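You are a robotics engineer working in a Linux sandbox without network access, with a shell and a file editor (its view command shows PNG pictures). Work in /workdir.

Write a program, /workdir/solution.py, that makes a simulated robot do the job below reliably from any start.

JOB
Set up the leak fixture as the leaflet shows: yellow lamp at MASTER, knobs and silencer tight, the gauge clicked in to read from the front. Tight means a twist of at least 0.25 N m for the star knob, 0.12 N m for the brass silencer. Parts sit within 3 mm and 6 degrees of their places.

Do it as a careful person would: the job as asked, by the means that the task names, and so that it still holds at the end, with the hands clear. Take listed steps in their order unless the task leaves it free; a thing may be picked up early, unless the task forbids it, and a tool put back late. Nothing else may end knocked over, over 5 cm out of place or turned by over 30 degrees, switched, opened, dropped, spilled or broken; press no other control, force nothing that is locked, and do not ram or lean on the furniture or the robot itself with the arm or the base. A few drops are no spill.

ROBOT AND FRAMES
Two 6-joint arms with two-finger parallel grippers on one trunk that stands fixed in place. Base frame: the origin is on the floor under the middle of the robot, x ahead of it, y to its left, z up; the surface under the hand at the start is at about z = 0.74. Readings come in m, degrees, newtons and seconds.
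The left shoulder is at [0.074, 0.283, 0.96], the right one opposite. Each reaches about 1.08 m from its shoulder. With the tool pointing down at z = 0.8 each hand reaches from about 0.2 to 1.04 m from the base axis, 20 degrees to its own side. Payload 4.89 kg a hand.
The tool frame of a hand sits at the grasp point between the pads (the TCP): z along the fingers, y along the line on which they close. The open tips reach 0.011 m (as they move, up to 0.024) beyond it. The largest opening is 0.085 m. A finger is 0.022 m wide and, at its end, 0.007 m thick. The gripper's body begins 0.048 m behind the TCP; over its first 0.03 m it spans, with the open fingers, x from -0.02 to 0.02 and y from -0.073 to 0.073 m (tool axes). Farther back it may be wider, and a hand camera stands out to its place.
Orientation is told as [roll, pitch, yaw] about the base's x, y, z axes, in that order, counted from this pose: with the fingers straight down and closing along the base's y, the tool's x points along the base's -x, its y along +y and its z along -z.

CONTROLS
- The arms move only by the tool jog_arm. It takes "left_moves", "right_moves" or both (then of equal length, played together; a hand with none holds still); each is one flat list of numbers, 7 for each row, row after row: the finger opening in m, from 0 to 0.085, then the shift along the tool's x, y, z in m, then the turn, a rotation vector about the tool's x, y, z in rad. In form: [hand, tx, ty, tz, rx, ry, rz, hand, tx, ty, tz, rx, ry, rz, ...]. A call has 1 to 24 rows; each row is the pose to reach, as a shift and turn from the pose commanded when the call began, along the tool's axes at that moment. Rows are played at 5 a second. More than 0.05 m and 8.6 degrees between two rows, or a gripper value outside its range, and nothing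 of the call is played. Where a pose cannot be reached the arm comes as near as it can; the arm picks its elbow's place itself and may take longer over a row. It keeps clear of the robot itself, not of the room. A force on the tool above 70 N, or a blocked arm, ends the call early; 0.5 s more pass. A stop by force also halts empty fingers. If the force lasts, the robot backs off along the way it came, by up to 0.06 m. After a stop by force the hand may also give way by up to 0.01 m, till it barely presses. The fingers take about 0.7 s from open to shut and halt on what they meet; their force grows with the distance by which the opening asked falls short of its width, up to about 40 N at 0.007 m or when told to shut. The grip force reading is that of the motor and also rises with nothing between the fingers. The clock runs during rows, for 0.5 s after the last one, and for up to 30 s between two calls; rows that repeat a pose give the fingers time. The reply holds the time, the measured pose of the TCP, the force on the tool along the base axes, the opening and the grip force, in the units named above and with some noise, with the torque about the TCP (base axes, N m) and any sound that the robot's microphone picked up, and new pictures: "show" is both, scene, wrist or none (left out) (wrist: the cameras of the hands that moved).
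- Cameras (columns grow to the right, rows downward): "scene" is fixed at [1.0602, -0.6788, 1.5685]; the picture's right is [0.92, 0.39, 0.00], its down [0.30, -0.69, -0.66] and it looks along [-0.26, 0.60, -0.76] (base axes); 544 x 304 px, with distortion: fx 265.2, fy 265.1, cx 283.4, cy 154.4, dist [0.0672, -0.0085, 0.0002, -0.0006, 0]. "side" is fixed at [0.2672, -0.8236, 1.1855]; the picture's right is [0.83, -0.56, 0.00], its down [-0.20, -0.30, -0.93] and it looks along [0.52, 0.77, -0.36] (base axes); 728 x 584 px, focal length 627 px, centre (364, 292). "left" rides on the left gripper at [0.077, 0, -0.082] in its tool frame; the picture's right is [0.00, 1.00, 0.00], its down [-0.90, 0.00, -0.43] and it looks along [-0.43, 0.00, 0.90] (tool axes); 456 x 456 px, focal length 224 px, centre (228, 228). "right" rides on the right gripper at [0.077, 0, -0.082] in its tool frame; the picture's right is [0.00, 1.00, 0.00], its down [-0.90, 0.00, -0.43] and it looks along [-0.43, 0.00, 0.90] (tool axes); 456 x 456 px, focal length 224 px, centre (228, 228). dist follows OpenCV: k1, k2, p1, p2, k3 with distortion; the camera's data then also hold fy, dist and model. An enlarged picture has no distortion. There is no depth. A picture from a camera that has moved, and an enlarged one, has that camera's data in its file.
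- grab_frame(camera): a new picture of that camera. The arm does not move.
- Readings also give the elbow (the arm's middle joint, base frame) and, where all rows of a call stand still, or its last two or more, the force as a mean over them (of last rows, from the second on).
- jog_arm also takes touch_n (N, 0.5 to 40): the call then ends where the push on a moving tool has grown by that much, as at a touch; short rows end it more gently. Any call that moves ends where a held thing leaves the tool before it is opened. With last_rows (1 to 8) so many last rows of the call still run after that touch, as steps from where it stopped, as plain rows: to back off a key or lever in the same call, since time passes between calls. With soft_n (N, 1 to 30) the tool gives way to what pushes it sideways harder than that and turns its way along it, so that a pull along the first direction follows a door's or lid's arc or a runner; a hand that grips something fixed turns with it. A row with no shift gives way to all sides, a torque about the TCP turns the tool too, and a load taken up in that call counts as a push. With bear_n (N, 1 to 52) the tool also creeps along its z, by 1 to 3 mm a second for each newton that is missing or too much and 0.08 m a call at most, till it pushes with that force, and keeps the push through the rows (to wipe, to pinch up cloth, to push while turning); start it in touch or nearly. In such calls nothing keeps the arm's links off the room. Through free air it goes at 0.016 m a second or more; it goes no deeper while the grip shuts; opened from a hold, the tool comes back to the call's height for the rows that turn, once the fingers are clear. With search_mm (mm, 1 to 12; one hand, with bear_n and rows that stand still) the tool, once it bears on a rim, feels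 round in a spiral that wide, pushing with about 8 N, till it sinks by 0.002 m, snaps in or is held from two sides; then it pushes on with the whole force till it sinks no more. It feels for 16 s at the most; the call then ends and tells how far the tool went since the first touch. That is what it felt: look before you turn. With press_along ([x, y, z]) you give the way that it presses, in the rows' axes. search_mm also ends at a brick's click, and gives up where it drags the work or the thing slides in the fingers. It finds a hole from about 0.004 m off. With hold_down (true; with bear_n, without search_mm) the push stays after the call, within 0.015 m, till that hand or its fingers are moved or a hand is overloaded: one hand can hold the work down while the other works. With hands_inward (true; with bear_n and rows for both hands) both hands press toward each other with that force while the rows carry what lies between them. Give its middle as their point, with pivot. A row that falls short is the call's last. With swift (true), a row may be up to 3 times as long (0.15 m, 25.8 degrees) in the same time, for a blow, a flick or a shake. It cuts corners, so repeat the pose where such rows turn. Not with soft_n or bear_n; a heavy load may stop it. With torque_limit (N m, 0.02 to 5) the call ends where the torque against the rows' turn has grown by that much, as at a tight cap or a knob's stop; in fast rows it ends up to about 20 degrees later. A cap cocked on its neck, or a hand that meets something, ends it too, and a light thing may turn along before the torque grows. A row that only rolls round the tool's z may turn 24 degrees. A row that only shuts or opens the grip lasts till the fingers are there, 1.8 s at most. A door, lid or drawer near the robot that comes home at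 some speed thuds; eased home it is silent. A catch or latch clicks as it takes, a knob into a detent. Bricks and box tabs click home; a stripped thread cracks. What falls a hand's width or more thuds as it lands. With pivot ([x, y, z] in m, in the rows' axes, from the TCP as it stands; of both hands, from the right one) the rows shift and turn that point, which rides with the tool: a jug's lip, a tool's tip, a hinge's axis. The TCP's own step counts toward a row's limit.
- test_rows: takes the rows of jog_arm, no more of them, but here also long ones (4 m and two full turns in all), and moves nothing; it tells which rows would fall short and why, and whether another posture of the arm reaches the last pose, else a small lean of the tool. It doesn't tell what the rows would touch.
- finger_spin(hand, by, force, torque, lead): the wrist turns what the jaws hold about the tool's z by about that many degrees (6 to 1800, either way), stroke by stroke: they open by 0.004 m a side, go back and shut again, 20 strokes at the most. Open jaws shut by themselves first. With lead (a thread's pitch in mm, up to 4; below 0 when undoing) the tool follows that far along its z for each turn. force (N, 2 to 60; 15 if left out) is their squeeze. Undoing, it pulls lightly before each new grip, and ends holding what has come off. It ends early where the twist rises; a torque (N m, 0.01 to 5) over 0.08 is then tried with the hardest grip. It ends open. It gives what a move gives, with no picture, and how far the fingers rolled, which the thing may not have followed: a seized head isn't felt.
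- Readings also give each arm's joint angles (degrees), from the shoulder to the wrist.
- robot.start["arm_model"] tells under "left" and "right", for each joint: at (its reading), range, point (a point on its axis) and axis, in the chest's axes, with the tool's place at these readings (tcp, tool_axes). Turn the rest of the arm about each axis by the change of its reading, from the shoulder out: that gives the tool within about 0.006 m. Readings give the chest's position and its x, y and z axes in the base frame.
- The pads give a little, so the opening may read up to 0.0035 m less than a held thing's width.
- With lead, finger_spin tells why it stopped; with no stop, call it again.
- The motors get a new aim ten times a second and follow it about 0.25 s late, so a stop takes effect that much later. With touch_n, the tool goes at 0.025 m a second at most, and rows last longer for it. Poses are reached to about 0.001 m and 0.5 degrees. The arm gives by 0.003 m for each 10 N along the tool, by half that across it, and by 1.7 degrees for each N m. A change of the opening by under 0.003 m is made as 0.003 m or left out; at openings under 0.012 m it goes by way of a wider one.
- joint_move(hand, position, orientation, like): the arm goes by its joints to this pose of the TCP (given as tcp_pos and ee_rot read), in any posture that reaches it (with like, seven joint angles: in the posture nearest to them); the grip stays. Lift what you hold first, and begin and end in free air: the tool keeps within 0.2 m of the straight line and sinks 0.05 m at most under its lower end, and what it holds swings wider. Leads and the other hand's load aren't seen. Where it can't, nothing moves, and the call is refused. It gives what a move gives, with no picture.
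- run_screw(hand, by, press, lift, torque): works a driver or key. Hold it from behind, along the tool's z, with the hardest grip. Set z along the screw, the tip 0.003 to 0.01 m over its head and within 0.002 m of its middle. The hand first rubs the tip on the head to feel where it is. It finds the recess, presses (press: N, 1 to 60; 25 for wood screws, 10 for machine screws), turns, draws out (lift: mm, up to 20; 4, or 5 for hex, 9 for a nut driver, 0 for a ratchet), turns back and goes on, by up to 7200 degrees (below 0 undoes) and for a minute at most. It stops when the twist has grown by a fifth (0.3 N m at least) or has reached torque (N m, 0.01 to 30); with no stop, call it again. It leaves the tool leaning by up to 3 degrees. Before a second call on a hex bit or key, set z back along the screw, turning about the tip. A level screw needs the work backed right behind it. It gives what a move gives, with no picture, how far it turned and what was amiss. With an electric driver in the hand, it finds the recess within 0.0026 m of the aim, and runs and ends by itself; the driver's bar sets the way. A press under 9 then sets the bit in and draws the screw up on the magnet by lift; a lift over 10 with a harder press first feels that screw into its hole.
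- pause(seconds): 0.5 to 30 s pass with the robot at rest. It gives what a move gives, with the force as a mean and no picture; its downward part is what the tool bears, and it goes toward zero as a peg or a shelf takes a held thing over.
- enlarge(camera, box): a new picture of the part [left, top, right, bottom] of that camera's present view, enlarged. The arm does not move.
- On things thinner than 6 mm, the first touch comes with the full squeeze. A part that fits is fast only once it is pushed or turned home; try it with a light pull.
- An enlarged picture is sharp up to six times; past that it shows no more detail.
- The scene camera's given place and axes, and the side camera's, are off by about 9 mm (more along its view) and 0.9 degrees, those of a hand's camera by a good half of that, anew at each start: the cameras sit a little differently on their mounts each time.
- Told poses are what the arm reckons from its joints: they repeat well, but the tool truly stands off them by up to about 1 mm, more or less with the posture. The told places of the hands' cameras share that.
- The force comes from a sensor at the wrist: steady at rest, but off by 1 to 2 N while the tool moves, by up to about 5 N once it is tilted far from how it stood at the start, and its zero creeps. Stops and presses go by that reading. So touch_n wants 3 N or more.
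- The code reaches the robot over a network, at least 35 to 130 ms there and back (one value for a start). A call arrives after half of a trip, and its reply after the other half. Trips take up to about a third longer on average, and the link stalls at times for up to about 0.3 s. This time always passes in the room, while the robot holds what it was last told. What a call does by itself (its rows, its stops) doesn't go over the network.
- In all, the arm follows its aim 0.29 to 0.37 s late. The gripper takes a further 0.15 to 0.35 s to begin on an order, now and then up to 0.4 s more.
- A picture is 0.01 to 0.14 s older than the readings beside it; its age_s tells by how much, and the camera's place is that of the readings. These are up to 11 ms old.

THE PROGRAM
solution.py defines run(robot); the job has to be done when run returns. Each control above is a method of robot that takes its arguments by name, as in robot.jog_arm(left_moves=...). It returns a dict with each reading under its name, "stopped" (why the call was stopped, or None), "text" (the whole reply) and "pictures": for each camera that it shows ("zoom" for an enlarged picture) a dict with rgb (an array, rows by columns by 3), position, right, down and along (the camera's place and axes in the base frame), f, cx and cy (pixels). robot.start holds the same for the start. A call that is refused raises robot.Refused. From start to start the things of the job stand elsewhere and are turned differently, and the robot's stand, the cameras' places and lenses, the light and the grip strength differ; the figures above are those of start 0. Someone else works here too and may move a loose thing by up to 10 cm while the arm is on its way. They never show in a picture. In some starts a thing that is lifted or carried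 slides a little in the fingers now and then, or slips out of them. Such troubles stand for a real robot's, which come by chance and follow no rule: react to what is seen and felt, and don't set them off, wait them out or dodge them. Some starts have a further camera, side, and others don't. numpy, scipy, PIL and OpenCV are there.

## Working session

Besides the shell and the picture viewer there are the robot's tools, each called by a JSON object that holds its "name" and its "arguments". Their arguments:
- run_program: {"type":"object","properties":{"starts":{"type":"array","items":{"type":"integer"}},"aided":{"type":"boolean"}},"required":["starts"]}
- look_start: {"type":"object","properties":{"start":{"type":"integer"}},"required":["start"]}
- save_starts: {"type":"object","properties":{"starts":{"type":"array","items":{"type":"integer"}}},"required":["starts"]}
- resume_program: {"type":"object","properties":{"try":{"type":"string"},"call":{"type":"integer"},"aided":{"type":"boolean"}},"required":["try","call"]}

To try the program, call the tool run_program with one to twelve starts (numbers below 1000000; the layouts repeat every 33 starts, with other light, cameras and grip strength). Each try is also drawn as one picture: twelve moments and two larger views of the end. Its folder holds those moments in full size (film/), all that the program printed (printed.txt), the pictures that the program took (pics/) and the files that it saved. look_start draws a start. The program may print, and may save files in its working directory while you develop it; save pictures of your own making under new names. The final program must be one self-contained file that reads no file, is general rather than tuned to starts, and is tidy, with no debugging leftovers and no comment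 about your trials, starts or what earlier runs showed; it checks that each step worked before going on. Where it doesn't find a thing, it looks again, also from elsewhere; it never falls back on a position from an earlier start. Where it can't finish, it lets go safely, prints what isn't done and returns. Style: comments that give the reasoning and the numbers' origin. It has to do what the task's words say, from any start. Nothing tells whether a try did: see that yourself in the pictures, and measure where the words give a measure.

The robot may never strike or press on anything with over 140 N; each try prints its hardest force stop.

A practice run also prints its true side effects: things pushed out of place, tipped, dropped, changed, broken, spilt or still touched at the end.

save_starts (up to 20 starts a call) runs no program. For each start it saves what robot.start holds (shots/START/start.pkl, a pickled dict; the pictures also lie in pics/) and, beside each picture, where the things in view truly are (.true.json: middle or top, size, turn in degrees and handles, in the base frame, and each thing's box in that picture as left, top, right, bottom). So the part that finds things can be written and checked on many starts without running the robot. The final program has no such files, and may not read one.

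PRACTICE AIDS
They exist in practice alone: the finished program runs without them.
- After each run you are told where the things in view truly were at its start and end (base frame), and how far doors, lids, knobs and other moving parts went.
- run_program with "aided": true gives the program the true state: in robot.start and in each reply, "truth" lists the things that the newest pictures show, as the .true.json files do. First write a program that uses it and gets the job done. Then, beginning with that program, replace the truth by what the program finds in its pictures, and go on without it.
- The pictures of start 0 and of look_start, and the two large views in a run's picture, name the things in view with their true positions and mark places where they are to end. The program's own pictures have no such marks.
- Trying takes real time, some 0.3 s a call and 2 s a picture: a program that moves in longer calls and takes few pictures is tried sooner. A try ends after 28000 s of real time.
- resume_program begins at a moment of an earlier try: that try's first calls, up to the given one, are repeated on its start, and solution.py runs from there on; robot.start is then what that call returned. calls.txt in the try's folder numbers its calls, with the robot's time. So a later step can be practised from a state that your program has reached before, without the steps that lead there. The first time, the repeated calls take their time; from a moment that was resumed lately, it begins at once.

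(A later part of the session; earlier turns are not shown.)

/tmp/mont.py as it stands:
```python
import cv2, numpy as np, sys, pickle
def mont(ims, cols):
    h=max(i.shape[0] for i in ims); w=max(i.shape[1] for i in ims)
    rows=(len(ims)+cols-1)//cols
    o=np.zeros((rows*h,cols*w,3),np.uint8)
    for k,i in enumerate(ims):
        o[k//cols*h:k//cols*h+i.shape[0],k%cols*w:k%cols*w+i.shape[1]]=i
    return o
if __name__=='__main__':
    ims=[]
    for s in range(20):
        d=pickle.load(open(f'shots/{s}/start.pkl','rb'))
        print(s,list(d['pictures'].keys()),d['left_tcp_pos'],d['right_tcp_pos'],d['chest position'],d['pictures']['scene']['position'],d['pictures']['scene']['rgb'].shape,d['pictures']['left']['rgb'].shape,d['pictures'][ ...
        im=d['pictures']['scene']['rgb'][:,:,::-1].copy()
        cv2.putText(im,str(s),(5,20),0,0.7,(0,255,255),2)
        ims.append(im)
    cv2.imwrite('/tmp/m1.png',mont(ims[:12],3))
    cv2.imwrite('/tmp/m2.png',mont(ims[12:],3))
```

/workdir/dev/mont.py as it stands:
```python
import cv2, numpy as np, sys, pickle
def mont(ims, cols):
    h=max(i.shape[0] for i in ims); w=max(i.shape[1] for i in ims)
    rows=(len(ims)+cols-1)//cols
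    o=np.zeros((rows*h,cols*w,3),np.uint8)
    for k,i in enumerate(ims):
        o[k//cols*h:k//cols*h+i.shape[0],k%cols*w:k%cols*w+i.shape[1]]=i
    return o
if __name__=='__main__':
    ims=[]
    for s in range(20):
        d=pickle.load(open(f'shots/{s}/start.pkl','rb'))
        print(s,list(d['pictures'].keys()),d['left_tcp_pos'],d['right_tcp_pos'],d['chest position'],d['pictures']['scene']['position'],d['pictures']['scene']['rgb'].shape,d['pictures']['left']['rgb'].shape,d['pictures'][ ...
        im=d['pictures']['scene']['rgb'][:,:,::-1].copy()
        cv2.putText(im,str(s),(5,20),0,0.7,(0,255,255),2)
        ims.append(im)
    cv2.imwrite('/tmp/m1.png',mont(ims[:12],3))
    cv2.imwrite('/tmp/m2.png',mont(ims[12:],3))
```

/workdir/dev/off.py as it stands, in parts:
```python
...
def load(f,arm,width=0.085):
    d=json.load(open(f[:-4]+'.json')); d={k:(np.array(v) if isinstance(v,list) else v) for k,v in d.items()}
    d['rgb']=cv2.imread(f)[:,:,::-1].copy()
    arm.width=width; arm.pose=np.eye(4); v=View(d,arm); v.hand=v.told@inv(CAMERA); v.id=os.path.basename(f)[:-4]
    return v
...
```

```bash
cd /workdir/dev && cat f_job.py z_dev.py off.py m.py
```

```text
# ---------------------------------------------------------------- the job

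Load = namedtuple('Load', 'arm part grip width')  # grip: the hand's pose in the part's frame

# Where a hand looks over its half of the bench (x, y to its own side), 0.3 m above it.
OVERLOOKS = [(0.64, 0.12), (0.82, 0.14), (0.90, 0.42)]
# Where it looks at the plate to learn how its camera sits (x, y, z in mm on the plate, yaw, tilt). Errors
# of the mount turn with the hand while the plate stays, so views from all round tell the two apart.
SIGHTINGS = [(-10, 190, 170, -95, 0), (0, 140, 110, -20, 15), (-10, 60, 130, 85, 0), (0, 40, 100, -10, 20)]


class Job:
    def __init__(self, robot):
        self.arms = [Arm(robot, 'left'), Arm(robot, 'right')]
        self.bench = self.load = None

    # ---- getting to know the bench

    def survey(self):
        views = []
        for arm in self.arms:
            views.append(View(arm.lens, arm))
            arm.grip = WIDE
            arm.move(arm.home, rest=2)
            views.append(arm.picture())
        for arm in self.arms:
            for x, y in OVERLOOKS:
                arm.move(hand_pose((x, y * arm.sign, 1.03), 0), rest=2, step=0.045)
                views.append(arm.picture())
            self.calibrate(arm, views)
            arm.move(raised(arm.pose, 0.05), arm.home, step=0.045)
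        for view in views:
            view.layers.clear()  # they were made before the mounts were known
        self.bench = Bench(views, self.arms[0].plate)
        # The easiest come first, since each thing found is ruled out for those that follow.
        for name in ('bar', 'bell', 'bell', 'ring', 'ring', 'knob', 'knob', 'yellow lamp', 'holder',
                     'black lamp', 'nest', 'nest', 'gauge', 'silencer'):
            pose, score = self.bench.search(views, name)
            note('found', name, pose[:3, 3], score)
            if score > LIKELY:
                self.bench.add(name, pose)

    def calibrate(self, arm, views):
        """Finds the plate and the camera's true mount together, and adds the pictures taken to the views."""
        for lift in (0, 0.04):
            scores, yaws = likeness(views, 'plate', WHOLE_MAP)
            best = np.unravel_index(scores.argmax(), MAP_SIZE)
            guess = shift(*cell_place(*best), PLATE_TOP) @ turn('z', yaws[best])
            for x, y, z, yaw, tilt in SIGHTINGS if scores[best] > 0.2 else []:
                sighting = hand_pose(np.array([x, y * arm.sign, z]) * MM, yaw * arm.sign, tilt)
                arm.move(raised(guess @ sighting, lift), rest=2, step=0.045)
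                views.append(arm.picture())

            def place(x):
                arm.mount = x[3:]
                return guess @ twist([x[0], x[1], 0, 0, 0, x[2]])

            # The mounts are told to be off by about 5 mm and half a degree.
            x, share = fit_edges([view for view in views if view.arm is arm], PLATE, place,
                                 [0.01, 0.01, 0.02] + [0.005] * 3 + [0.01] * 3, 0.02)
            arm.plate = place(x)
            note('plate', arm.side, arm.plate[:3, 3], yaw_of(arm.plate), x[3:] * 1000, scores[best], share)
            if share > 0.45:
                return
            arm.move(hand_pose((0.8, 0.05 * arm.sign, 1.08), 0), rest=2)
            views.append(arm.picture())
        raise Trouble('the plate was not found')

    # ---- getting about

    def travel(self, arm, goal, rest=1):
        """Goes up, across and down, 15 mm clear of everything with the hand and what it carries."""
        for other in self.arms:
            if other is not arm and np.linalg.norm(other.pose[:3, 3] - other.home[:3, 3]) > 0.02:
                self.travel(other, other.home)
        points, part = hand_points(round(max(arm.grip, arm.width), 3), round(arm.width, 3)), None
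        if self.load and self.load.arm is arm:
            part = self.load.part
            underside = disc(KINDS[part.name].width / 2, 0)
            points = np.r_[points, apply(inv(self.load.grip), np.r_[Thing(part.name, np.eye(4)).points(), underside])]
        heights = self.bench.heights(part)[-1]
        level = max(arm.pose[2, 3], goal[2, 3])
        for _ in range(30):
            first, last = (raised(pose, level - pose[2, 3]) for pose in (arm.pose, goal))
            swept = np.concatenate([apply(arm.within_reach(pose), points) for pose in [first] + arm.line(first, last, 0.015)])
            lack = (heights[cells(swept)] + 0.015 - swept[:, 2]).max()
            if lack < 0:
                break
            level += min(lack + MM, 0.02)
        stopped = arm.move(first, first, last, last, goal, rest=rest)  # a repeated pose keeps a corner sharp
        if stopped:
            raise Trouble(stopped)

    def look(self, arm, point, yaw, distance=0.115):
        """Brings the open hand to where its camera sees the point from close by."""
        heading = np.degrees(np.arctan2(point[1] - arm.base[1], point[0] - arm.base[0]))
        heights = self.bench.heights()[-1]
        for back, tilt, towards in product((0, 0.04, 0.1, 0.2), (0, 10, 20, 30, 40), (yaw, heading)):
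            pose = hand_pose(point, towards, tilt) @ shift(z=-distance - back)
            points = apply(pose, hand_points(WIDE))
            if arm.reaches(pose) and (points[:, 2] > heights[cells(points)] + 0.01).all():
                break
        arm.grip = WIDE
        self.travel(arm, pose, rest=2)

    def nearer_arm(self, point):
        return self.arms[0 if point[1] > 0 else 1]

    # ---- finding a part

    def inspect(self, arm, part, yaw, distance=0.115):
        """Measures a loose part from close by, following it if it has been moved. Tells whether it was found."""
        for _ in range(3):
            expected = part.middle()
            self.look(arm, expected, yaw, distance)
            self.bench.refresh(arm.picture())
            if np.linalg.norm(part.middle() - expected) < 0.03:
                break
        pose, share = resting_pose(arm.close_up(part.middle(), part.radius() + 0.018), part)
        note('inspect', part.name, part.pose[:3, 3], pose[:3, 3], yaw_of(pose), lean_of(pose), share)
        if share > SURE:
            part.pose = pose
        return share > SURE

    def hunt(self, name, last_seen):
        """Looks for a part round its last place, and then all over the bench."""
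        spots = [(x, y) for y in (0.15, 0.45, -0.15, -0.45) for x in (0.88, 0.6)]
        for point in ([] if last_seen is None else [last_seen]) + [np.array([x, y, BENCH]) for x, y in spots]:
            arm = self.nearer_arm(point)
            self.look(arm, point, 0, 0.24)
            view = arm.picture()
            self.bench.refresh(view)
            pose, score = self.bench.search([view], name)
            note('hunt', name, point, pose[:3, 3], score)
            if score > LIKELY / 2:
                self.bench.add(name, pose)
                part = self.bench.things[-1]
                if self.inspect(self.nearer_arm(pose[:3, 3]), part, 0):
                    return part
                self.bench.things.remove(part)
                self.bench.mistakes.append((name, pose[:3, 3]))
        self.bench.mistakes.clear()
        raise Trouble('it was not found')

    def find(self, name, place):
        """A loose part of this name, freshly measured; of two, the one on the side of its place."""
        parts = [thing for thing in self.bench.things if thing.name == name and thing.loose]
        if not parts:
            return self.hunt(name, None)
        part = max(parts, key=lambda part: part.pose[1, 3] * place[1, 3])
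        leg = plan(self.bench, part, place, self.arms)
        arm, yaw = (leg.arm, yaw_of(part.pose @ leg.grip)) if leg.cost < np.inf else (self.nearer_arm(part.middle()), 0)
        if self.inspect(arm, part, yaw):
            return part
        self.bench.things.remove(part)
        return self.hunt(name, part.middle())

    # ---- handling a part

    def take(self, part, leg):
        arm, kind = leg.arm, KINDS[part.name]
        hover = max(part.points()[:, 2].max() - part.pose[2, 3] + 0.01, 0.03)
        arm.grip = leg.width + GAP
        self.travel(arm, raised(part.pose @ leg.grip, hover), rest=2)
        # A last look, since someone may have moved it while the hand was on its way.
        view = arm.close_up(part.middle(), part.radius() + 0.01)
        pose, share = slid_on_bench(view, part)
        note('hover', part.name, (pose[:3, 3] - part.pose[:3, 3]) * 1000, yaw_of(pose) - yaw_of(part.pose), share)
        if share < SURE:
            raise Trouble('it is not where it was seen')
        part.pose = pose
        grasp = part.pose @ leg.grip
        arm.settle(raised(grasp, hover))
        if arm.touch(grasp) and arm.pose[2, 3] > grasp[2, 3] + 2 * MM:
            raise Trouble('the fingers met something on the way down')
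        arm.set_grip(0)
        if not arm.holds(leg.width):
            raise Trouble('the fingers did not close on it')
        self.load = Load(arm, part, leg.grip, leg.width)
        arm.move(raised(arm.pose, kind.entry * MM + 0.012), step=0.015)
        if not arm.holds(leg.width):
            raise Trouble('it slipped out of the fingers')

    def has_slid(self):
        """Measures how the part sits in the fingers. Flat pads only let it move in their own plane."""
        arm, part, grip, width = self.load
        if not arm.holds(width):
            raise Trouble('it slipped out of the fingers')
        part.pose = arm.pose @ inv(grip)
        view = arm.close_up(part.middle(), part.radius() + 0.012)

        def place(x):
            return arm.pose @ twist([x[0], 0, x[1], 0, x[2], 0]) @ inv(grip)

        x, share = fit_edges([view], SHAPES[part.name], place, [0.003, 0.003, 0.08], 0.006)
        note('in hand', part.name, x[:2] * 1000, np.degrees(x[2]), share)
        # Less than 2 mm or 3 degrees is within what the picture can tell.
        if share < SURE or np.hypot(*x[:2]) < 2 * MM and abs(x[2]) < np.radians(3):
            return False
        self.load = Load(arm, part, inv(place(x)) @ arm.pose, width)
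        return True

    def carry(self, frame, costs, height):
        """Brings the held part to this height over the frame, turned the easiest way. Returns the hand's pose
        that would set it down there."""
        arm, part = self.load[:2]
        for _ in range(3):
            options = costs(Hold(self.load.grip, self.load.width, 0), self.bench.heights(part))
            if options.min() == np.inf:
                raise Trouble('it can not be set down as it is held')
            goal = frame @ SPUN[options.argmin()] @ self.load.grip
            self.travel(arm, raised(goal, height + 0.012), rest=2)
            if not self.has_slid():
                break
        arm.settle(raised(goal, height + 0.004))
        return goal

    def let_go(self):
        arm, part, grip, width = self.load
        part.pose, self.load = arm.pose @ inv(grip), None
        arm.set_grip(width + GAP)
        arm.move(raised(arm.pose, 0.045), step=0.02)

    def set_down(self, stop):
        """Leaves the held part on the bench."""
        arm, part = self.load[:2]
        goal = self.carry(stop, lambda hold, maps: hand_costs(arm, stop, hold, maps) + turn_costs(part.name, False), 0.004)
        arm.touch(raised(goal, -6 * MM), 3.5, 0.0015)
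        self.let_go()

    def seat(self, place):
        """Puts the held part in its place on the plate."""
        arm, part = self.load[:2]
        name, entry = part.name, KINDS[part.name].entry * MM
        goal = self.carry(arm.plate @ place, lambda hold, maps: seat_costs(arm, name, place, hold, maps) + turn_costs(name, True), entry)
        # The ring is let go once it is round the collar; a thread has yet to be turned in.
        depth = raised(goal, entry) if name == 'ring' or name in THREADS else goal

        def is_down():
            note('above its depth', (arm.pose[2, 3] - depth[2, 3]) * 1000)
            return arm.pose[2, 3] < depth[2, 3] + 2.5 * MM

        arm.touch(raised(depth, -5 * MM), 4, 0.002)
        if not is_down() and name != 'ring':
            arm.bear(8)
            if not is_down():
                arm.bear(10, search_mm=4)
        if not is_down():
            raise Trouble('it does not go into its place')
        if name in THREADS:
            self.start_thread()
        if name == 'gauge':
            self.click_in()
        self.let_go()
        part.pose, part.loose = arm.plate @ place, False

    def is_fast(self):
        """Tries the held part with a light pull."""
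        arm = self.load.arm
        start = arm.pose
        fast = arm.touch(raised(start, 6 * MM), 5, 0.001)
        note('pull', fast, (arm.pose[2, 3] - start[2, 3]) * 1000)
        if fast:
            arm.move(start, rest=2)
        return fast

    def start_thread(self):
        arm, part, grip, _ = self.load
        pose = arm.pose @ inv(grip)
        arm.play([raised(pose, -0.01 * MM * degrees) @ turn('z', -degrees) @ grip for degrees in range(6, 61, 6)],
                 torque_limit=THREADS[part.name][1])
        if not self.is_fast():
            raise Trouble('the thread did not take')

    def click_in(self):
        """The coupler snaps at 20 to 24 N; at 28 N the gauge begins to slide in the fingers."""
        arm = self.load.arm
        for force in (24, 28):
            if 'snap' in arm.bear(force, rows=6):
                return
        if not self.is_fast():
            raise Trouble('it did not click in')

    def tighten(self, part, place):
        """Turns a started thread home, stroke by stroke, and then on to the twist aimed at."""
        pitch, aim = THREADS[part.name]
        arm, hold, first, span = plan_turning(self.bench, part, place, self.arms)
        seat, to_go = arm.plate @ place, KINDS[part.name].entry / pitch * 360 - 60
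        note('turning', arm.side, 180 - lean_of(hold.pose), first, span)

        def stroke(degrees):
            return raised(seat, max(to_go - degrees, 0) / 360 * pitch * MM) @ turn('z', first - degrees) @ hold.pose

        def turned_by():
            return wrap(first - yaw_of(inv(seat) @ arm.pose @ inv(hold.pose)) - span / 2) + span / 2

        def torque():
            return (arm.moment + np.cross(arm.pose[:3, 3] - seat[:3, 3], arm.force))[2]

        arm.grip = hold.width + GAP
        self.travel(arm, raised(stroke(0), 0.03))
        arm.settle(raised(stroke(0), 0.03))
        if arm.touch(stroke(0)):
            raise Trouble('the fingers met something on the way down')
        while to_go > -1800:
            # A light grip slips before the thread can come to harm.
            arm.set_grip(hold.width - 5 * MM)
            if not arm.holds(hold.width):
                raise Trouble('the fingers did not close on it')
            swift = to_go - span > 300
            steps = np.linspace(0, span, int(span / (20 if swift else 8)) + 2)[1:]
            stopped = arm.play([stroke(degrees) for degrees in steps], torque_limit=0.6 * aim + 0.05, swift=swift)
            note('stroke', to_go, turned_by(), torque(), stopped)
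            arm.set_grip(hold.width + GAP)
            if stopped and turned_by() < span - 6:
                zero = torque()
                arm.set_grip(0)
                for step in range(int((span - turned_by()) / 3)):
                    arm.play([seat @ turn('z', -3) @ inv(seat) @ arm.pose] * 3)
                    note('creep', turned_by(), torque() - zero)
                    if torque() - zero > aim:
                        arm.set_grip(hold.width + GAP)
                        arm.move(raised(arm.pose, 0.045), step=0.02)
                        return
                    if step > 3 and torque() - zero < 0.2 * aim:
                        break
                arm.set_grip(hold.width + GAP)
            done = turned_by()
            to_go -= done
            arm.play([stroke(degrees) for degrees in np.linspace(done, 0, int(abs(done) / 20) + 2)[1:]] + [stroke(0)], swift=True)
        raise Trouble('it does not get tight')

    def check(self, arm, part):
        """Looks whether the part has stayed in its place."""
        self.look(arm, part.middle(), yaw_of(arm.pose), 0.09)
        view = arm.close_up(part.middle(), part.radius() + 0.012)
        kind = KINDS[part.name]
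        pose, share = best_fit(view, part.name, spun(part.pose, kind), (2, 2, 2, 3, 3, 10 * bool(kind.corners)), 0.005)
        off = untwist(inv(part.pose) @ pose)
        note('check', part.name, off[:3] * 1000, np.degrees(off[3:]), share,
             yaw_of(inv(part.pose) @ with_dial(view, pose)) if part.name == 'gauge' else '')

    # ---- the steps

    def make_safe(self):
        """After a trouble: lifts the hands clear, and lays down what is still held."""
        if self.load:
            arm, part, grip, width = self.load
            arm.move(raised(arm.pose, 0.03), step=0.01, touch_n=8)
            part.pose = arm.pose @ inv(grip)
            if arm.holds(width):
                self.set_down(self.bench.free_spot(part) @ turn('z', 90))
            else:
                part.pose, self.load = shift(*part.middle()[:2], BENCH), None
        for arm in self.arms:
            if arm.pose[2, 3] < 0.95:
                arm.set_grip(max(arm.grip, arm.width + GAP))
                arm.move(raised(arm.pose, 0.045), step=0.02)

    def fit(self, name, place):
        part = None
        for _ in range(6):
            try:
                while part is None or part.loose:
                    part = self.find(name, place)
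                    leg = plan(self.bench, part, place, self.arms)
                    if leg.cost == np.inf:
                        raise Trouble('there is no room to grip it')
                    note('leg', leg.cost, leg.arm.side, yaw_of(part.pose @ leg.grip), 180 - lean_of(part.pose @ leg.grip), leg.stop is not None)
                    self.take(part, leg)
                    if leg.stop is None:
                        self.seat(place)
                    else:
                        self.set_down(leg.stop)
                if name in THREADS:
                    self.tighten(part, place)
                self.check(min(self.arms, key=lambda arm: arm.pose[2, 3]), part)
                return
            except Trouble as trouble:
                print(f'{name}: {trouble}')
                self.make_safe()
        raise Trouble(f'the {name} could not be fitted')


def run(robot):
    job, to_do = Job(robot), list(STEPS)
    try:
        job.survey()
        while to_do:
            name, y, z = to_do[0]
            note('=====', name, y)
            job.fit(name, shift(0, y * MM, z * MM) @ turn('z', 90 if name == 'bar' else 0))
            to_do.pop(0)
        for arm in job.arms:
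            job.travel(arm, arm.home)
        print('The fixture is set up.')
    except (Trouble, robot.Refused) as trouble:
        print(f'Stopped: {trouble}. Not done:', ', '.join(name for name, _, _ in to_do))


CLOCK = [0]
def log(arm):
    r = arm.reply
    CLOCK[0] = r['t']
    if r.get('stopped') or r.get('heard'):
        print(f"   [{r['t']}] {arm.side} p={np.round(arm.pose[:3,3]*1000,1)} w={arm.width*1000:.1f} gf={r[arm.side+'_grip_force']} F={arm.force} M={arm.moment} stop={(r['stopped'] or '')[:150]} heard={r.get('heard')}")
def note(*a):
    def f(x):
        if isinstance(x, np.ndarray): return np.array2string(x, precision=4 if abs(x).max() < 1.3 and len(x) == 3 and abs(x[2]) > .7 else 2, suppress_small=True)
        if isinstance(x, (float, np.floating)): return f'{x:.2f}'
        return str(x)[:60]
    print(f'[{CLOCK[0]}]', *map(f, a))
"""offline helpers"""
import json,glob,os,sys,pickle,types
for f in ('a_core','b_see','c_shapes','d_find','e_plan'): exec(open('/workdir/dev/'+f+'.py').read())
from mont import mont
note=print
class FakeArm:
    def __init__(s,side,mount=None): s.side=side; s.mount=np.eye(4) if mount is None else twist(mount); s.width=0.085
def load(f,arm,width=0.085):
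    d=json.load(open(f[:-4]+'.json')); d={k:(np.array(v) if isinstance(v,list) else v) for k,v in d.items()}
    d['rgb']=cv2.imread(f)[:,:,::-1].copy()
    arm.width=width; arm.pose=np.eye(4); v=View(d,arm); v.hand=v.told@inv(CAMERA); v.id=os.path.basename(f)[:-4]
    return v
def loadrun(D,arms):
    V={};arm=None
    for f in sorted(glob.glob(D+'/pics/*.png')):
        b=os.path.basename(f)
        if b.startswith('000') or 'scene' in b or 'side' in b: continue
        if 'left' in b: arm='left'
        if 'right' in b: arm='right'
        V[int(b[:3])]=load(f,arms[arm])
    return V
def draw(v,items,text='',scale=1):
    im=np.uint8(v.rgb[:,:,::-1]).copy()
    e=cv2.Canny(v.unhidden()*255,50,100)>0; im[e]=(255,255,0)
    im=cv2.resize(im,None,fx=scale,fy=scale,interpolation=cv2.INTER_CUBIC)
    for pose,shape in items:
        for ch,P,N in outline(v,pose,shape):
            for a in v.project(apply(pose,P))*scale-.5: cv2.circle(im,tuple(np.round(a*8).astype(int)),7,(255,0,255),-1,cv2.LINE_AA,3)
    cv2.putText(im,getattr(v,'id','')+' '+text,(3,14),0,.45,(0,255,255))
    return im

def loadall(D,arms):
    V={'left':[],'right':[]}
    for f in sorted(glob.glob(D+'/pics/*.png')):
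        for s in V:
            if s in os.path.basename(f): V[s].append(load(f,arms[s]))
    return V
def truth(k):
    T={}
    for f in glob.glob(f'/workdir/shots/{k%33}/pics/*.true.json'):
        for t in json.load(open(f))['things']: T[(t['name'],tuple(t['centre']))]=t
    return list(T.values())
#!/usr/bin/env python3
"""m.py out cols [-r] [-s scale] files..."""
import sys,cv2,os
sys.path.insert(0,'/workdir/dev')
from mont import mont
a=sys.argv[1:]; out=a.pop(0); cols=int(a.pop(0)); rot=False; sc=1
while a[0].startswith('-'):
    o=a.pop(0)
    if o=='-r': rot=True
    if o=='-s': sc=float(a.pop(0))
ims=[]
for f in a:
    i=cv2.imread(f)
    if rot: i=cv2.rotate(i,cv2.ROTATE_180)
    if sc!=1: i=cv2.resize(i,None,fx=sc,fy=sc,interpolation=cv2.INTER_AREA if sc<1 else cv2.INTER_CUBIC)
    cv2.putText(i,os.path.basename(f)[:-4][:24],(3,14),0,0.45,(0,255,255),1)
    ims.append(i)
cv2.imwrite(out,mont(ims,cols))
```

```bash
cd /workdir && ls runs | tail -20; cat runs/014_start3/printed.txt | cut -c1-220 | head -150; cat dev/t15.py
```

```text
002_start0
003_start0
004_start0
005_start0
006_start0
007_start0
008_start0
009_start0
010_start0
011_start0
012_start0
013_start15
013_start3
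013_start5
013_start9
014_start1
014_start3
[29.2] plate left [0.9398 0.001  0.762 ] -0.04 [ 6.25 -1.71  9.27  3.81  3.68  6.81] 1.13 0.66
[57.8] plate right [ 0.9402 -0.0001  0.762 ] 0.01 [-0.78 -3.3  -1.71  2.84  2.03 10.23] 1.33 0.80
[62.1] found bar [0.624 0.012 0.74 ] 1.03
[62.1] found bell [0.654 0.338 0.74 ] 1.04
[62.1] found bell [0.794 0.308 0.74 ] 1.03
[62.1] found ring [ 0.684 -0.192  0.752] 1.09
[62.1] found ring [ 0.636 -0.268  0.752] 1.08
[62.1] found knob [ 0.792 -0.39   0.74 ] 1.02
[62.1] found knob [ 0.924 -0.378  0.74 ] 1.02
[62.1] found yellow lamp [ 0.794 -0.074  0.74 ] 1.07
[62.1] found holder [0.966 0.308 0.74 ] 1.11
[62.1] found black lamp [0.812 0.064 0.74 ] 1.15
[62.1] found nest [0.636 0.198 0.74 ] 1.03
[62.1] found nest [0.808 0.188 0.74 ] 1.02
[62.1] found gauge [0.992 0.432 0.746] 1.05
[62.1] found silencer [0.95  0.276 0.754] 1.10
[62.1] ===== nest 45
[75.2] inspect nest [0.636 0.198 0.74 ] [0.6373 0.1974 0.74  ] -0.00 0.00 0.91
[75.2] leg 8.94 left -6.00 20.00 False
[78.7] hover nest [-0.   0.2  0. ] -0.00 0.65
[86.3] holds 57.60 58.00 42.40
[87.5] holds 57.60 58.00 42.20
[91.9] holds 57.60 58.00 43.30
[91.9] in hand nest [-0.27  0.17] 0.44 0.56
   [96.8] left p=[939.   46.8 785.1] w=57.6 gf=42.7 F=[ 0.9 -0.8  1.3] M=[0.18 0.05 0.04] stop=stopped in row 8 (left hand): the force on the tool changed by as much as was asked; the commanded pose now lies on the row's
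[96.8] above its depth -0.70
[96.8] above its depth -0.70
[102.8] check nest [-0.25 -0.38 -2.11] [-0.28  1.48  0.  ] 0.77 
[102.8] ===== nest -45
[116.7] inspect nest [0.808 0.188 0.74 ] [0.8107 0.187  0.74  ] -0.00 0.00 0.89
[116.7] leg 8.94 right 30.00 20.00 False
[120.3] hover nest [ 0.21 -0.14  0.  ] 0.00 0.66
[128.3] holds 56.80 58.00 43.70
[129.6] holds 56.80 58.00 43.50
[133.2] holds 56.80 58.00 44.00
[133.2] in hand nest [-0.85  1.72] 0.25 0.78
   [138.2] right p=[939.9 -46.1 785.8] w=56.8 gf=43.2 F=[ 0.2 -0.1  2.4] M=[-0.08  0.05  0.01] stop=stopped in row 8 (right hand): the force on the tool changed by as much as was asked; the commanded pose now lies on the
[138.2] above its depth -0.00
[138.2] above its depth -0.00
[144.2] check nest [ 0.74 -0.07 -1.97] [-0.3   1.12  0.  ] 0.73 
[144.2] ===== ring -45
[148.6] inspect ring [ 0.636 -0.268  0.752] [ 0.6359 -0.2669  0.752 ] -0.00 0.00 0.54
[148.6] leg 11.12 right 18.00 8.00 False
[152.5] hover ring [-0.14  0.02  0.  ] 0.00 0.55
[159.1] holds 6.40 5.00 42.80
[160.3] holds 4.80 5.00 40.90
[164.7] holds 4.80 5.00 41.00
[164.7] in hand ring [2.18 5.03] 11.48 0.28
   [168.4] right p=[917.8 -29.8 815.7] w=4.4 gf=40.8 F=[-0.3 -0.1  2.4] M=[-0.08 -0.02  0.02] stop=stopped in row 3 (right hand): the force on the tool changed by as much as was asked; the commanded pose now lies on the 
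[168.4] above its depth 4.05
[168.4] above its depth 4.05
ring: it does not go into its place
[170.5] holds 4.40 5.00 40.70
[174.4] holds 4.40 5.00 40.50
[174.4] in hand ring [ 3.02 -0.43] 11.14 0.26
   [178.7] right p=[683.6 133.1 770.7] w=4.4 gf=41.0 F=[-0.9  0.9  1. ] M=[-0.16 -0.11  0.  ] stop=stopped in row 5 (right hand): the force on the tool changed by as much as was asked; the commanded pose now lies on the 
[189.0] inspect ring [ 0.684 -0.192  0.752] [ 0.6842 -0.1915  0.752 ] -0.00 0.00 0.57
[189.0] leg 11.05 right 12.00 8.00 False
[193.2] hover ring [0.19 0.33 0.  ] -0.00 0.52
[199.8] holds 5.60 5.00 42.10
[201.1] holds 5.60 5.00 41.70
[204.6] holds 5.60 5.00 41.60
[204.6] in hand ring [-2.78  1.8 ] 3.17 0.34
   [209.2] right p=[918.5 -29.9 810.3] w=5.6 gf=41.6 F=[0.2 0.5 1.9] M=[-0.12  0.01  0.03] stop=stopped in row 6 (right hand): the force on the tool changed by as much as was asked; the commanded pose now lies on the row
[209.2] above its depth -1.35
[209.2] above its depth -1.35
[214.6] check ring [ 0.43  0.36 -2.29] [ 1.14 -0.63 -0.  ] 0.60 
[214.6] ===== ring 45
[226.5] inspect ring [0.6978 0.1101 0.7446] [0.6877 0.1068 0.74  ] -0.00 0.00 0.56
[226.5] leg 11.00 left -18.00 8.00 False
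[230.5] hover ring [ 0.36 -0.23  0.  ] 0.00 0.46
[237.1] holds 4.40 5.00 39.90
[238.4] holds 4.40 5.00 40.70
[241.9] holds 4.40 5.00 40.10
[241.9] in hand ring [0.95 3.21] 1.33 0.35
   [246.4] left p=[918.   30.  810.5] w=4.4 gf=39.7 F=[ 0.5 -0.8  0.6] M=[0.08 0.06 0.02] stop=stopped in row 6 (left hand): the force on the tool changed by as much as was asked; the commanded pose now lies on the row's
[246.4] above its depth -1.15
[246.4] above its depth -1.15
[251.4] check ring [-0.34 -0.03  4.49] [ -4.01 -12.36  -0.  ] 0.81 
[251.4] ===== yellow lamp 45
[255.0] inspect yellow lamp [ 0.794 -0.074  0.74 ] [ 0.7936 -0.0736  0.74  ] -0.00 0.00 0.91
[255.0] leg 8.86 left -24.00 20.00 False
[258.8] hover yellow lamp [0.13 0.   0.  ] -0.00 0.63
[265.5] holds 36.90 37.00 43.90
[266.8] holds 36.90 37.00 43.50
[270.1] holds 36.90 37.00 43.80
[270.1] in hand yellow lamp [-0.41  2.9 ] -0.25 0.56
[273.7] holds 36.90 37.00 43.60
[273.7] in hand yellow lamp [-0.88  0.01] 0.37 0.51
   [278.1] left p=[936.4  45.6 813. ] w=36.9 gf=43.4 F=[ 1.5 -1.2  1.4] M=[0.12 0.08 0.08] stop=stopped in row 12 (left hand): the force on the tool changed by as much as was asked; the commanded pose now lies on the row
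[278.1] above its depth -1.78
[278.1] above its depth -1.78
[283.5] check yellow lamp [ 6.    1.07 -2.47] [ 1.01 -9.98 -0.03] 0.25 
[283.5] ===== black lamp -45
[296.5] inspect black lamp [0.812 0.064 0.74 ] [0.8132 0.0628 0.74  ] -0.00 0.00 0.80
[296.5] leg 8.86 right 24.00 20.00 False
[300.2] hover black lamp [ 0.25 -0.03  0.  ] -0.00 0.46
[307.8] holds 36.40 37.00 43.80
[309.0] holds 36.40 37.00 43.80
[312.1] holds 36.40 37.00 44.10
[312.1] in hand black lamp [-1.07  1.88] -0.31 0.60
[314.4] holds 36.40 37.00 43.80
[314.4] in hand black lamp [-0.41  0.16] 0.00 0.59
   [319.0] right p=[937.9 -47.6 821.5] w=36.4 gf=43.9 F=[0.3 0.3 1.2] M=[-0.04  0.03  0.  ] stop=stopped in row 7 (right hand): the force on the tool changed by as much as was asked; the commanded pose now lies on the ro
[319.0] above its depth 7.91
[321.5] above its depth 1.21
[321.5] above its depth 1.21
[326.8] check black lamp [-1.17 -0.8  -0.21] [-0.57  0.59  0.  ] 0.58 
[326.8] ===== bell 45
[336.7] inspect bell [0.654 0.338 0.74 ] [0.654  0.3361 0.74  ] -0.00 0.00 0.71
[336.7] leg 9.53 left 6.00 20.00 False
[340.2] hover bell [-0.29  0.32  0.  ] 0.00 0.41
bell: it is not where it was seen
[345.9] inspect bell [0.654  0.3361 0.74  ] [0.6537 0.3361 0.74  ] -0.00 0.00 0.66
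[345.9] leg 9.53 left 6.00 20.00 False
[349.7] hover bell [0.28 0.33 0.  ] 0.00 0.46
[357.6] holds 57.60 58.00 43.40
[359.1] holds 57.60 58.00 43.40
[363.9] holds 57.60 58.00 43.80
[363.9] in hand bell [0.14 1.84] -0.34 0.97
   [370.4] left p=[939.5  46.9 810. ] w=57.6 gf=43.6 F=[ 1.4 -1.4  1.2] M=[0.2  0.11 0.04] stop=stopped in row 16 (left hand): the force on the tool changed by as much as was asked; the commanded pose now lies on the row
[370.4] above its depth 1.20
[370.4] above its depth 1.20
[375.6] check bell [ 0.6323 -0.2006 -1.1736] [ 0.02 -0.21  0.  ] 0.95 
[375.6] ===== bell -45
[379.5] inspect bell [0.794 0.308 0.74 ] [0.7929 0.307  0.74  ] -0.00 0.00 0.71
[379.5] leg 10.72 left -0.00 30.00 False
[383.3] hover bell [0.08 0.38 0.  ] 0.00 0.40
bell: it is not where it was seen
[389.2] inspect bell [0.7929 0.307  0.74  ] [0.7929 0.3068 0.74  ] -0.00 0.00 0.70
[389.2] leg 10.72 left -0.00 30.00 False
[393.2] hover bell [0.34 0.12 0.  ] -0.00 0.68
[401.3] holds 57.60 58.00 43.50
[402.9] holds 57.60 58.00 42.40
[407.2] holds 57.60 58.00 43.00
[407.2] in hand bell [-0.17  1.93] 0.32 0.73
   [413.7] left p=[935.5 -42.9 809.9] w=57.6 gf=43.1 F=[ 1.9 -0.9  1.5] M=[0.14 0.1  0.11] stop=stopped in row 16 (left hand): the force on the tool changed by as much as was asked; the commanded pose now lies on the row
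[413.7] above its depth 0.77
[413.7] above its depth 0.77
[418.9] check bell [ 0.5765 -0.0379 -1.119 ] [-0.04 -0.26 -0.  ] 0.96 
[418.9] ===== bar 0
[432.6] inspect bar [0.624 0.012 0.74 ] [0.6236 0.0111 0.74  ] 158.66 0.00 0.73
[432.6] leg 14.06 right -21.34 45.00 False
[437.8] hover bar [ 0.19 -0.39  0.  ] 0.40 0.48
[444.4] holds 28.10 28.00 43.50
[445.9] holds 28.10 28.00 43.40
[450.3] holds 28.10 28.00 43.50
[450.3] in hand bar [ 2.2  12.64] -0.81 0.53
[452.5] holds 28.10 28.00 43.80
[452.5] in hand bar [-1.45 -2.09] 0.62 0.49
from off import *
import off
np.set_printoptions(suppress=True,linewidth=200,precision=2)
RUNS={'013_start3':(.94,0),'013_start5':(.89,0),'013_start9':(.89,-.05),'013_start15':(.89,-.1),'014_start1':(.89,-.1),'014_start3':(.94,0)}
off.GAMMA=float(sys.argv[1])
off.note=lambda t,x,s:print(x*1000,round(s,2),end=' ')
R=[];M={}
for run,(px,py) in RUNS.items():
    arms={s:FakeArm(s) for s in('left','right')}
    V=loadall('../runs/'+run,arms); g=shift(px,py,.762)
    for s,a in arms.items():
        sh=fit_plate_and_mount(a,V[s][:9],g); x=untwist(inv(g)@a.plate)[[0,1,2,5]]*1000; R.append(x)
        print(run,s,x,untwist(a.mount)*1000,round(sh,2)); M[run,s]=(a.mount,a.plate)
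R=np.array(R); print(R.mean(0),R.std(0))
pickle.dump(M,open('/tmp/M2.pkl','wb'))
```

View /workdir/start0/pics/000_side.png

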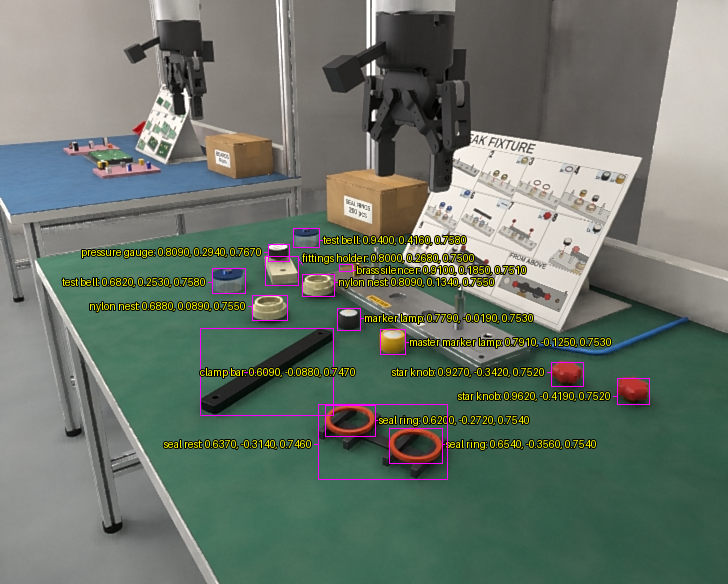

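```bash
cd /workdir && python3 -c "
import json,glob
f=glob.glob('shots/3/pics/*side.true.json')+glob.glob('shots/3/pics/*scene.true.json')
d=json.load(open(f[0])); print(d.keys())
for t in d['things']: print(t)
"; tail -n +150 runs/014_start3/printed.txt | cut -c1-220 | head -60; echo; cut -c1-220 runs/014_start1/printed.txt | sed -n 17,100p
```

```text
dict_keys(['time_s', 'things'])
{'name': 'nylon nest', 'centre': [0.638, 0.197, 0.755], 'size': [0.058, 0.058, 0.03], 'yaw': 124.0, 'tilt': 0, 'foot_top_z': [0.74, 0.769], 'box': [228, 304, 261, 328]}
{'name': 'seal ring', 'centre': [0.684, -0.191, 0.754], 'size': [0.06, 0.06, 0.005], 'yaw': -122.0, 'tilt': 0, 'foot_top_z': [0.752, 0.757], 'box': [362, 405, 407, 434]}
{'name': 'master marker lamp', 'centre': [0.794, -0.075, 0.753], 'size': [0.037, 0.037, 0.026], 'yaw': 7.0, 'tilt': 0, 'foot_top_z': [0.74, 0.766], 'box': [391, 350, 416, 375]}
{'name': 'test bell', 'centre': [0.655, 0.335, 0.758], 'size': [0.058, 0.058, 0.036], 'yaw': -129.0, 'tilt': 0, 'foot_top_z': [0.74, 0.776], 'box': [211, 276, 243, 302]}
{'name': 'nylon nest', 'centre': [0.81, 0.187, 0.755], 'size': [0.058, 0.058, 0.03], 'yaw': -49.0, 'tilt': 0, 'foot_top_z': [0.74, 0.769], 'box': [317, 288, 348, 310]}
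{'name': 'seal ring', 'centre': [0.636, -0.267, 0.754], 'size': [0.06, 0.06, 0.005], 'yaw': -122.0, 'tilt': 0, 'foot_top_z': [0.752, 0.757], 'box': [359, 446, 409, 481]}
{'name': 'marker lamp', 'centre': [0.813, 0.063, 0.753], 'size': [0.037, 0.037, 0.026], 'yaw': -55.0, 'tilt': 0, 'foot_top_z': [0.74, 0.766], 'box': [357, 315, 379, 336]}
{'name': 'test bell', 'centre': [0.794, 0.306, 0.758], 'size': [0.058, 0.058, 0.036], 'yaw': 115.0, 'tilt': 0, 'foot_top_z': [0.74, 0.776], 'box': [283, 268, 312, 293]}
{'name': 'clamp bar', 'centre': [0.623, 0.011, 0.747], 'size': [0.256, 0.028, 0.014], 'yaw': 159.0, 'tilt': 0, 'foot_top_z': [0.74, 0.754], 'box': [193, 354, 363, 384]}
{'name': 'star knob', 'centre': [0.795, -0.392, 0.752], 'size': [0.037, 0.037, 0.024], 'yaw': -76.0, 'tilt': 0, 'foot_top_z': [0.74, 0.764], 'box': [540, 462, 577, 494]}
{'name': 'star knob', 'centre': [0.928, -0.38, 0.752], 'size': [0.037, 0.037, 0.024], 'yaw': -104.0, 'tilt': 0, 'foot_top_z': [0.74, 0.764], 'box': [609, 424, 642, 452]}
{'name': 'pressure gauge', 'centre': [0.991, 0.43, 0.761], 'size': [0.042, 0.042, 0.042], 'yaw': -48.0, 'tilt': 0, 'foot_top_z': [0.74, 0.782], 'box': [342, 233, 361, 254]}
{'name': 'brass silencer', 'centre': [0.95, 0.275, 0.773], 'size': [0.022, 0.022, 0.038], 'yaw': -118.0, 'tilt': 0, 'foot_top_z': [0.754, 0.792], 'box': [366, 254, 377, 271]}
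{'name': 'seal rest', 'centre': [0.66, -0.229, 0.746], 'size': [0.134, 0.07, 0.012], 'yaw': -122.0, 'tilt': 0, 'foot_top_z': [0.74, 0.752], 'box': [354, 411, 414, 485]}
[452.5] in hand bar [-1.45 -2.09] 0.62 0.49
[454.7] holds 28.10 28.00 43.50
[454.7] in hand bar [ 1.05 -5.64] -0.41 0.78
   [459.9] right p=[940.1 -21.  861.2] w=28.1 gf=44.0 F=[0.3 1.2 2. ] M=[-0.39  0.01  0.  ] stop=stopped in row 9 (right hand): the force on the tool changed by as much as was asked; the commanded pose now lies on the ro
[459.9] above its depth 13.52
[462.4] above its depth 13.52
[480.4] above its depth 13.32
bar: it does not go into its place
[482.4] holds 28.10 28.00 44.00
[486.5] holds 28.10 28.00 43.90
[486.5] in hand bar [ 2.79 -3.6 ] -1.59 0.39
   [491.8] right p=[645.4  33.5 765.7] w=28.1 gf=43.7 F=[-0.2  1.6 -0.1] M=[-0.46  0.01  0.03] stop=stopped in row 10 (right hand): the force on the tool changed by as much as was asked; the commanded pose now lies on th
[509.9] inspect bar [0.6454 0.0506 0.7377] [0.645  0.0483 0.74  ] 89.97 0.00 0.73
[509.9] leg 14.12 left -90.03 45.00 False
[516.9] hover bar [ 0.55 -0.3   0.  ] -0.29 0.39
bar: it is not where it was seen
[523.8] inspect bar [0.645  0.0483 0.74  ] [0.645  0.0486 0.74  ] 89.94 0.00 0.47
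[523.8] leg 14.12 left -90.06 45.00 False
[529.0] hover bar [ 0.14 -0.34  0.  ] -0.23 0.39
bar: it is not where it was seen
[536.1] inspect bar [0.645  0.0486 0.74  ] [0.6451 0.0487 0.74  ] 89.97 0.00 0.46
[536.1] leg 14.12 left -90.03 45.00 False
[541.2] hover bar [-0.08 -0.38  0.  ] -0.21 0.39
bar: it is not where it was seen
[548.1] inspect bar [0.6451 0.0487 0.74  ] [0.645  0.0485 0.74  ] 89.91 0.00 0.48
[548.1] leg 14.12 left -90.09 45.00 False
[553.5] hover bar [ 0.19 -0.4   0.  ] -0.31 0.37
bar: it is not where it was seen
[560.3] inspect bar [0.645  0.0485 0.74  ] [0.6449 0.0486 0.74  ] 89.92 0.00 0.47
[560.3] leg 14.12 left -90.08 45.00 False
[565.5] hover bar [ 0.47 -0.18  0.  ] -0.25 0.41
bar: it is not where it was seen
Stopped: the bar could not be fitted. Not done: bar, knob, knob, gauge, silencer

[62.3] ===== nest 45
[74.9] inspect nest [0.71  0.322 0.74 ] [0.7113 0.3223 0.74  ] -0.00 0.00 0.87
[74.9] leg 8.91 left 6.00 20.00 False
[78.6] hover nest [-0.08  0.14  0.  ] 0.00 0.63
[86.7] holds 58.00 58.00 37.80
[88.0] holds 58.00 58.00 37.60
[93.2] holds 58.00 58.00 37.10
[93.2] in hand nest [ 1.56 -1.68] 3.14 0.49
[95.4] holds 58.00 58.00 37.80
[95.4] in hand nest [-0.43 -0.02] -0.09 0.50
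   [99.7] left p=[889.  -57.1 791.2] w=58.0 gf=37.5 F=[ 1.6 -0.2  0.4] M=[ 0.02  0.12 -0.04] stop=stopped in row 5 (left hand): the force on the tool changed by as much as was asked; the commanded pose now lies on the ro
[99.7] above its depth 6.33
[102.4] above its depth 6.33
   [107.3] left p=[888.6 -54.8 785.3] w=57.5 gf=37.9 F=[0.08 0.41 6.12] M=[ 0.02  0.12 -0.04] stop=stopped in row 4 (left hand): it sank and bears again, or is held from two sides; the commanded pose is now the measured 
[108.4] above its depth 0.53
[114.0] check nest [ 0.51 -0.65 -2.3 ] [ 1.06  0.19 -0.  ] 0.77 
[114.0] ===== nest -45
[127.5] inspect nest [0.664 0.002 0.74 ] [0.6675 0.0042 0.74  ] -0.00 0.00 0.86
[127.5] leg 6.24 right 36.00 0.00 False
[130.8] hover nest [ 0.48 -0.21  0.  ] -0.00 0.71
[138.8] holds 57.30 58.00 37.10
[140.2] holds 57.30 58.00 37.70
[143.7] holds 57.30 58.00 37.50
[143.7] in hand nest [-0.36  0.74] 2.63 0.62
   [148.2] right p=[ 889.6 -145.1  786.9] w=57.3 gf=37.3 F=[ 0.5 -0.1 -0.6] M=[-0.04  0.01  0.03] stop=stopped in row 6 (right hand): the force on the tool changed by as much as was asked; the commanded pose now lies on 
[148.2] above its depth 3.70
[150.9] above its depth -0.30
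[150.9] above its depth -0.30
[156.7] check nest [ 0.53  0.88 -1.62] [ 2.11 -1.74 -0.  ] 0.92 
[156.7] ===== ring -45
[161.3] inspect ring [ 0.652 -0.46   0.752] [ 0.652 -0.46   0.752] -0.00 0.00 0.59
[161.3] leg 6.09 right -30.00 0.00 False
[165.1] hover ring [0.09 0.12 0.  ] -0.00 0.43
ring: it is not where it was seen
[170.4] inspect ring [ 0.652 -0.46   0.752] [ 0.652  -0.4597  0.752 ] -0.00 0.00 0.53
[170.4] leg 6.09 right -30.00 0.00 False
[174.1] hover ring [ 0.14 -0.23  0.  ] -0.00 0.45
[181.1] holds 7.60 5.00 37.80
ring: the fingers did not close on it
[186.7] inspect ring [ 0.6521 -0.4599  0.752 ] [ 0.6525 -0.458   0.752 ] -0.00 0.00 0.53
[186.7] leg 6.09 right -30.00 0.00 False
[190.7] hover ring [0.31 0.15 0.  ] -0.00 0.45
[197.7] holds 7.60 5.00 37.20
ring: the fingers did not close on it
[203.1] inspect ring [ 0.6528 -0.4578  0.752 ] [ 0.6531 -0.4557  0.752 ] -0.00 0.00 0.53
[203.1] leg 6.09 right -30.00 0.00 False
[207.1] hover ring [ 0.16 -0.25  0.  ] 0.00 0.43
ring: it is not where it was seen
[212.5] inspect ring [ 0.6531 -0.4557  0.752 ] [ 0.6533 -0.4558  0.752 ] -0.00 0.00 0.54
[212.5] leg 6.09 right -30.00 0.00 False
[216.3] hover ring [ 0.36 -0.    0.  ] 0.00 0.43
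ring: it is not where it was seen
[221.9] inspect ring [ 0.6533 -0.4558  0.752 ] [ 0.6533 -0.4558  0.752 ] -0.00 0.00 0.58
[221.9] leg 6.09 right -30.00 0.00 False
[225.9] hover ring [0.39 0.23 0.  ] 0.00 0.55
[232.8] holds 7.60 5.00 37.30
ring: the fingers did not close on it
Stopped: the ring could not be fitted. Not done: ring, ring, yellow lamp, black lamp, bell, bell, bar, knob, knob, gauge, silencer
```

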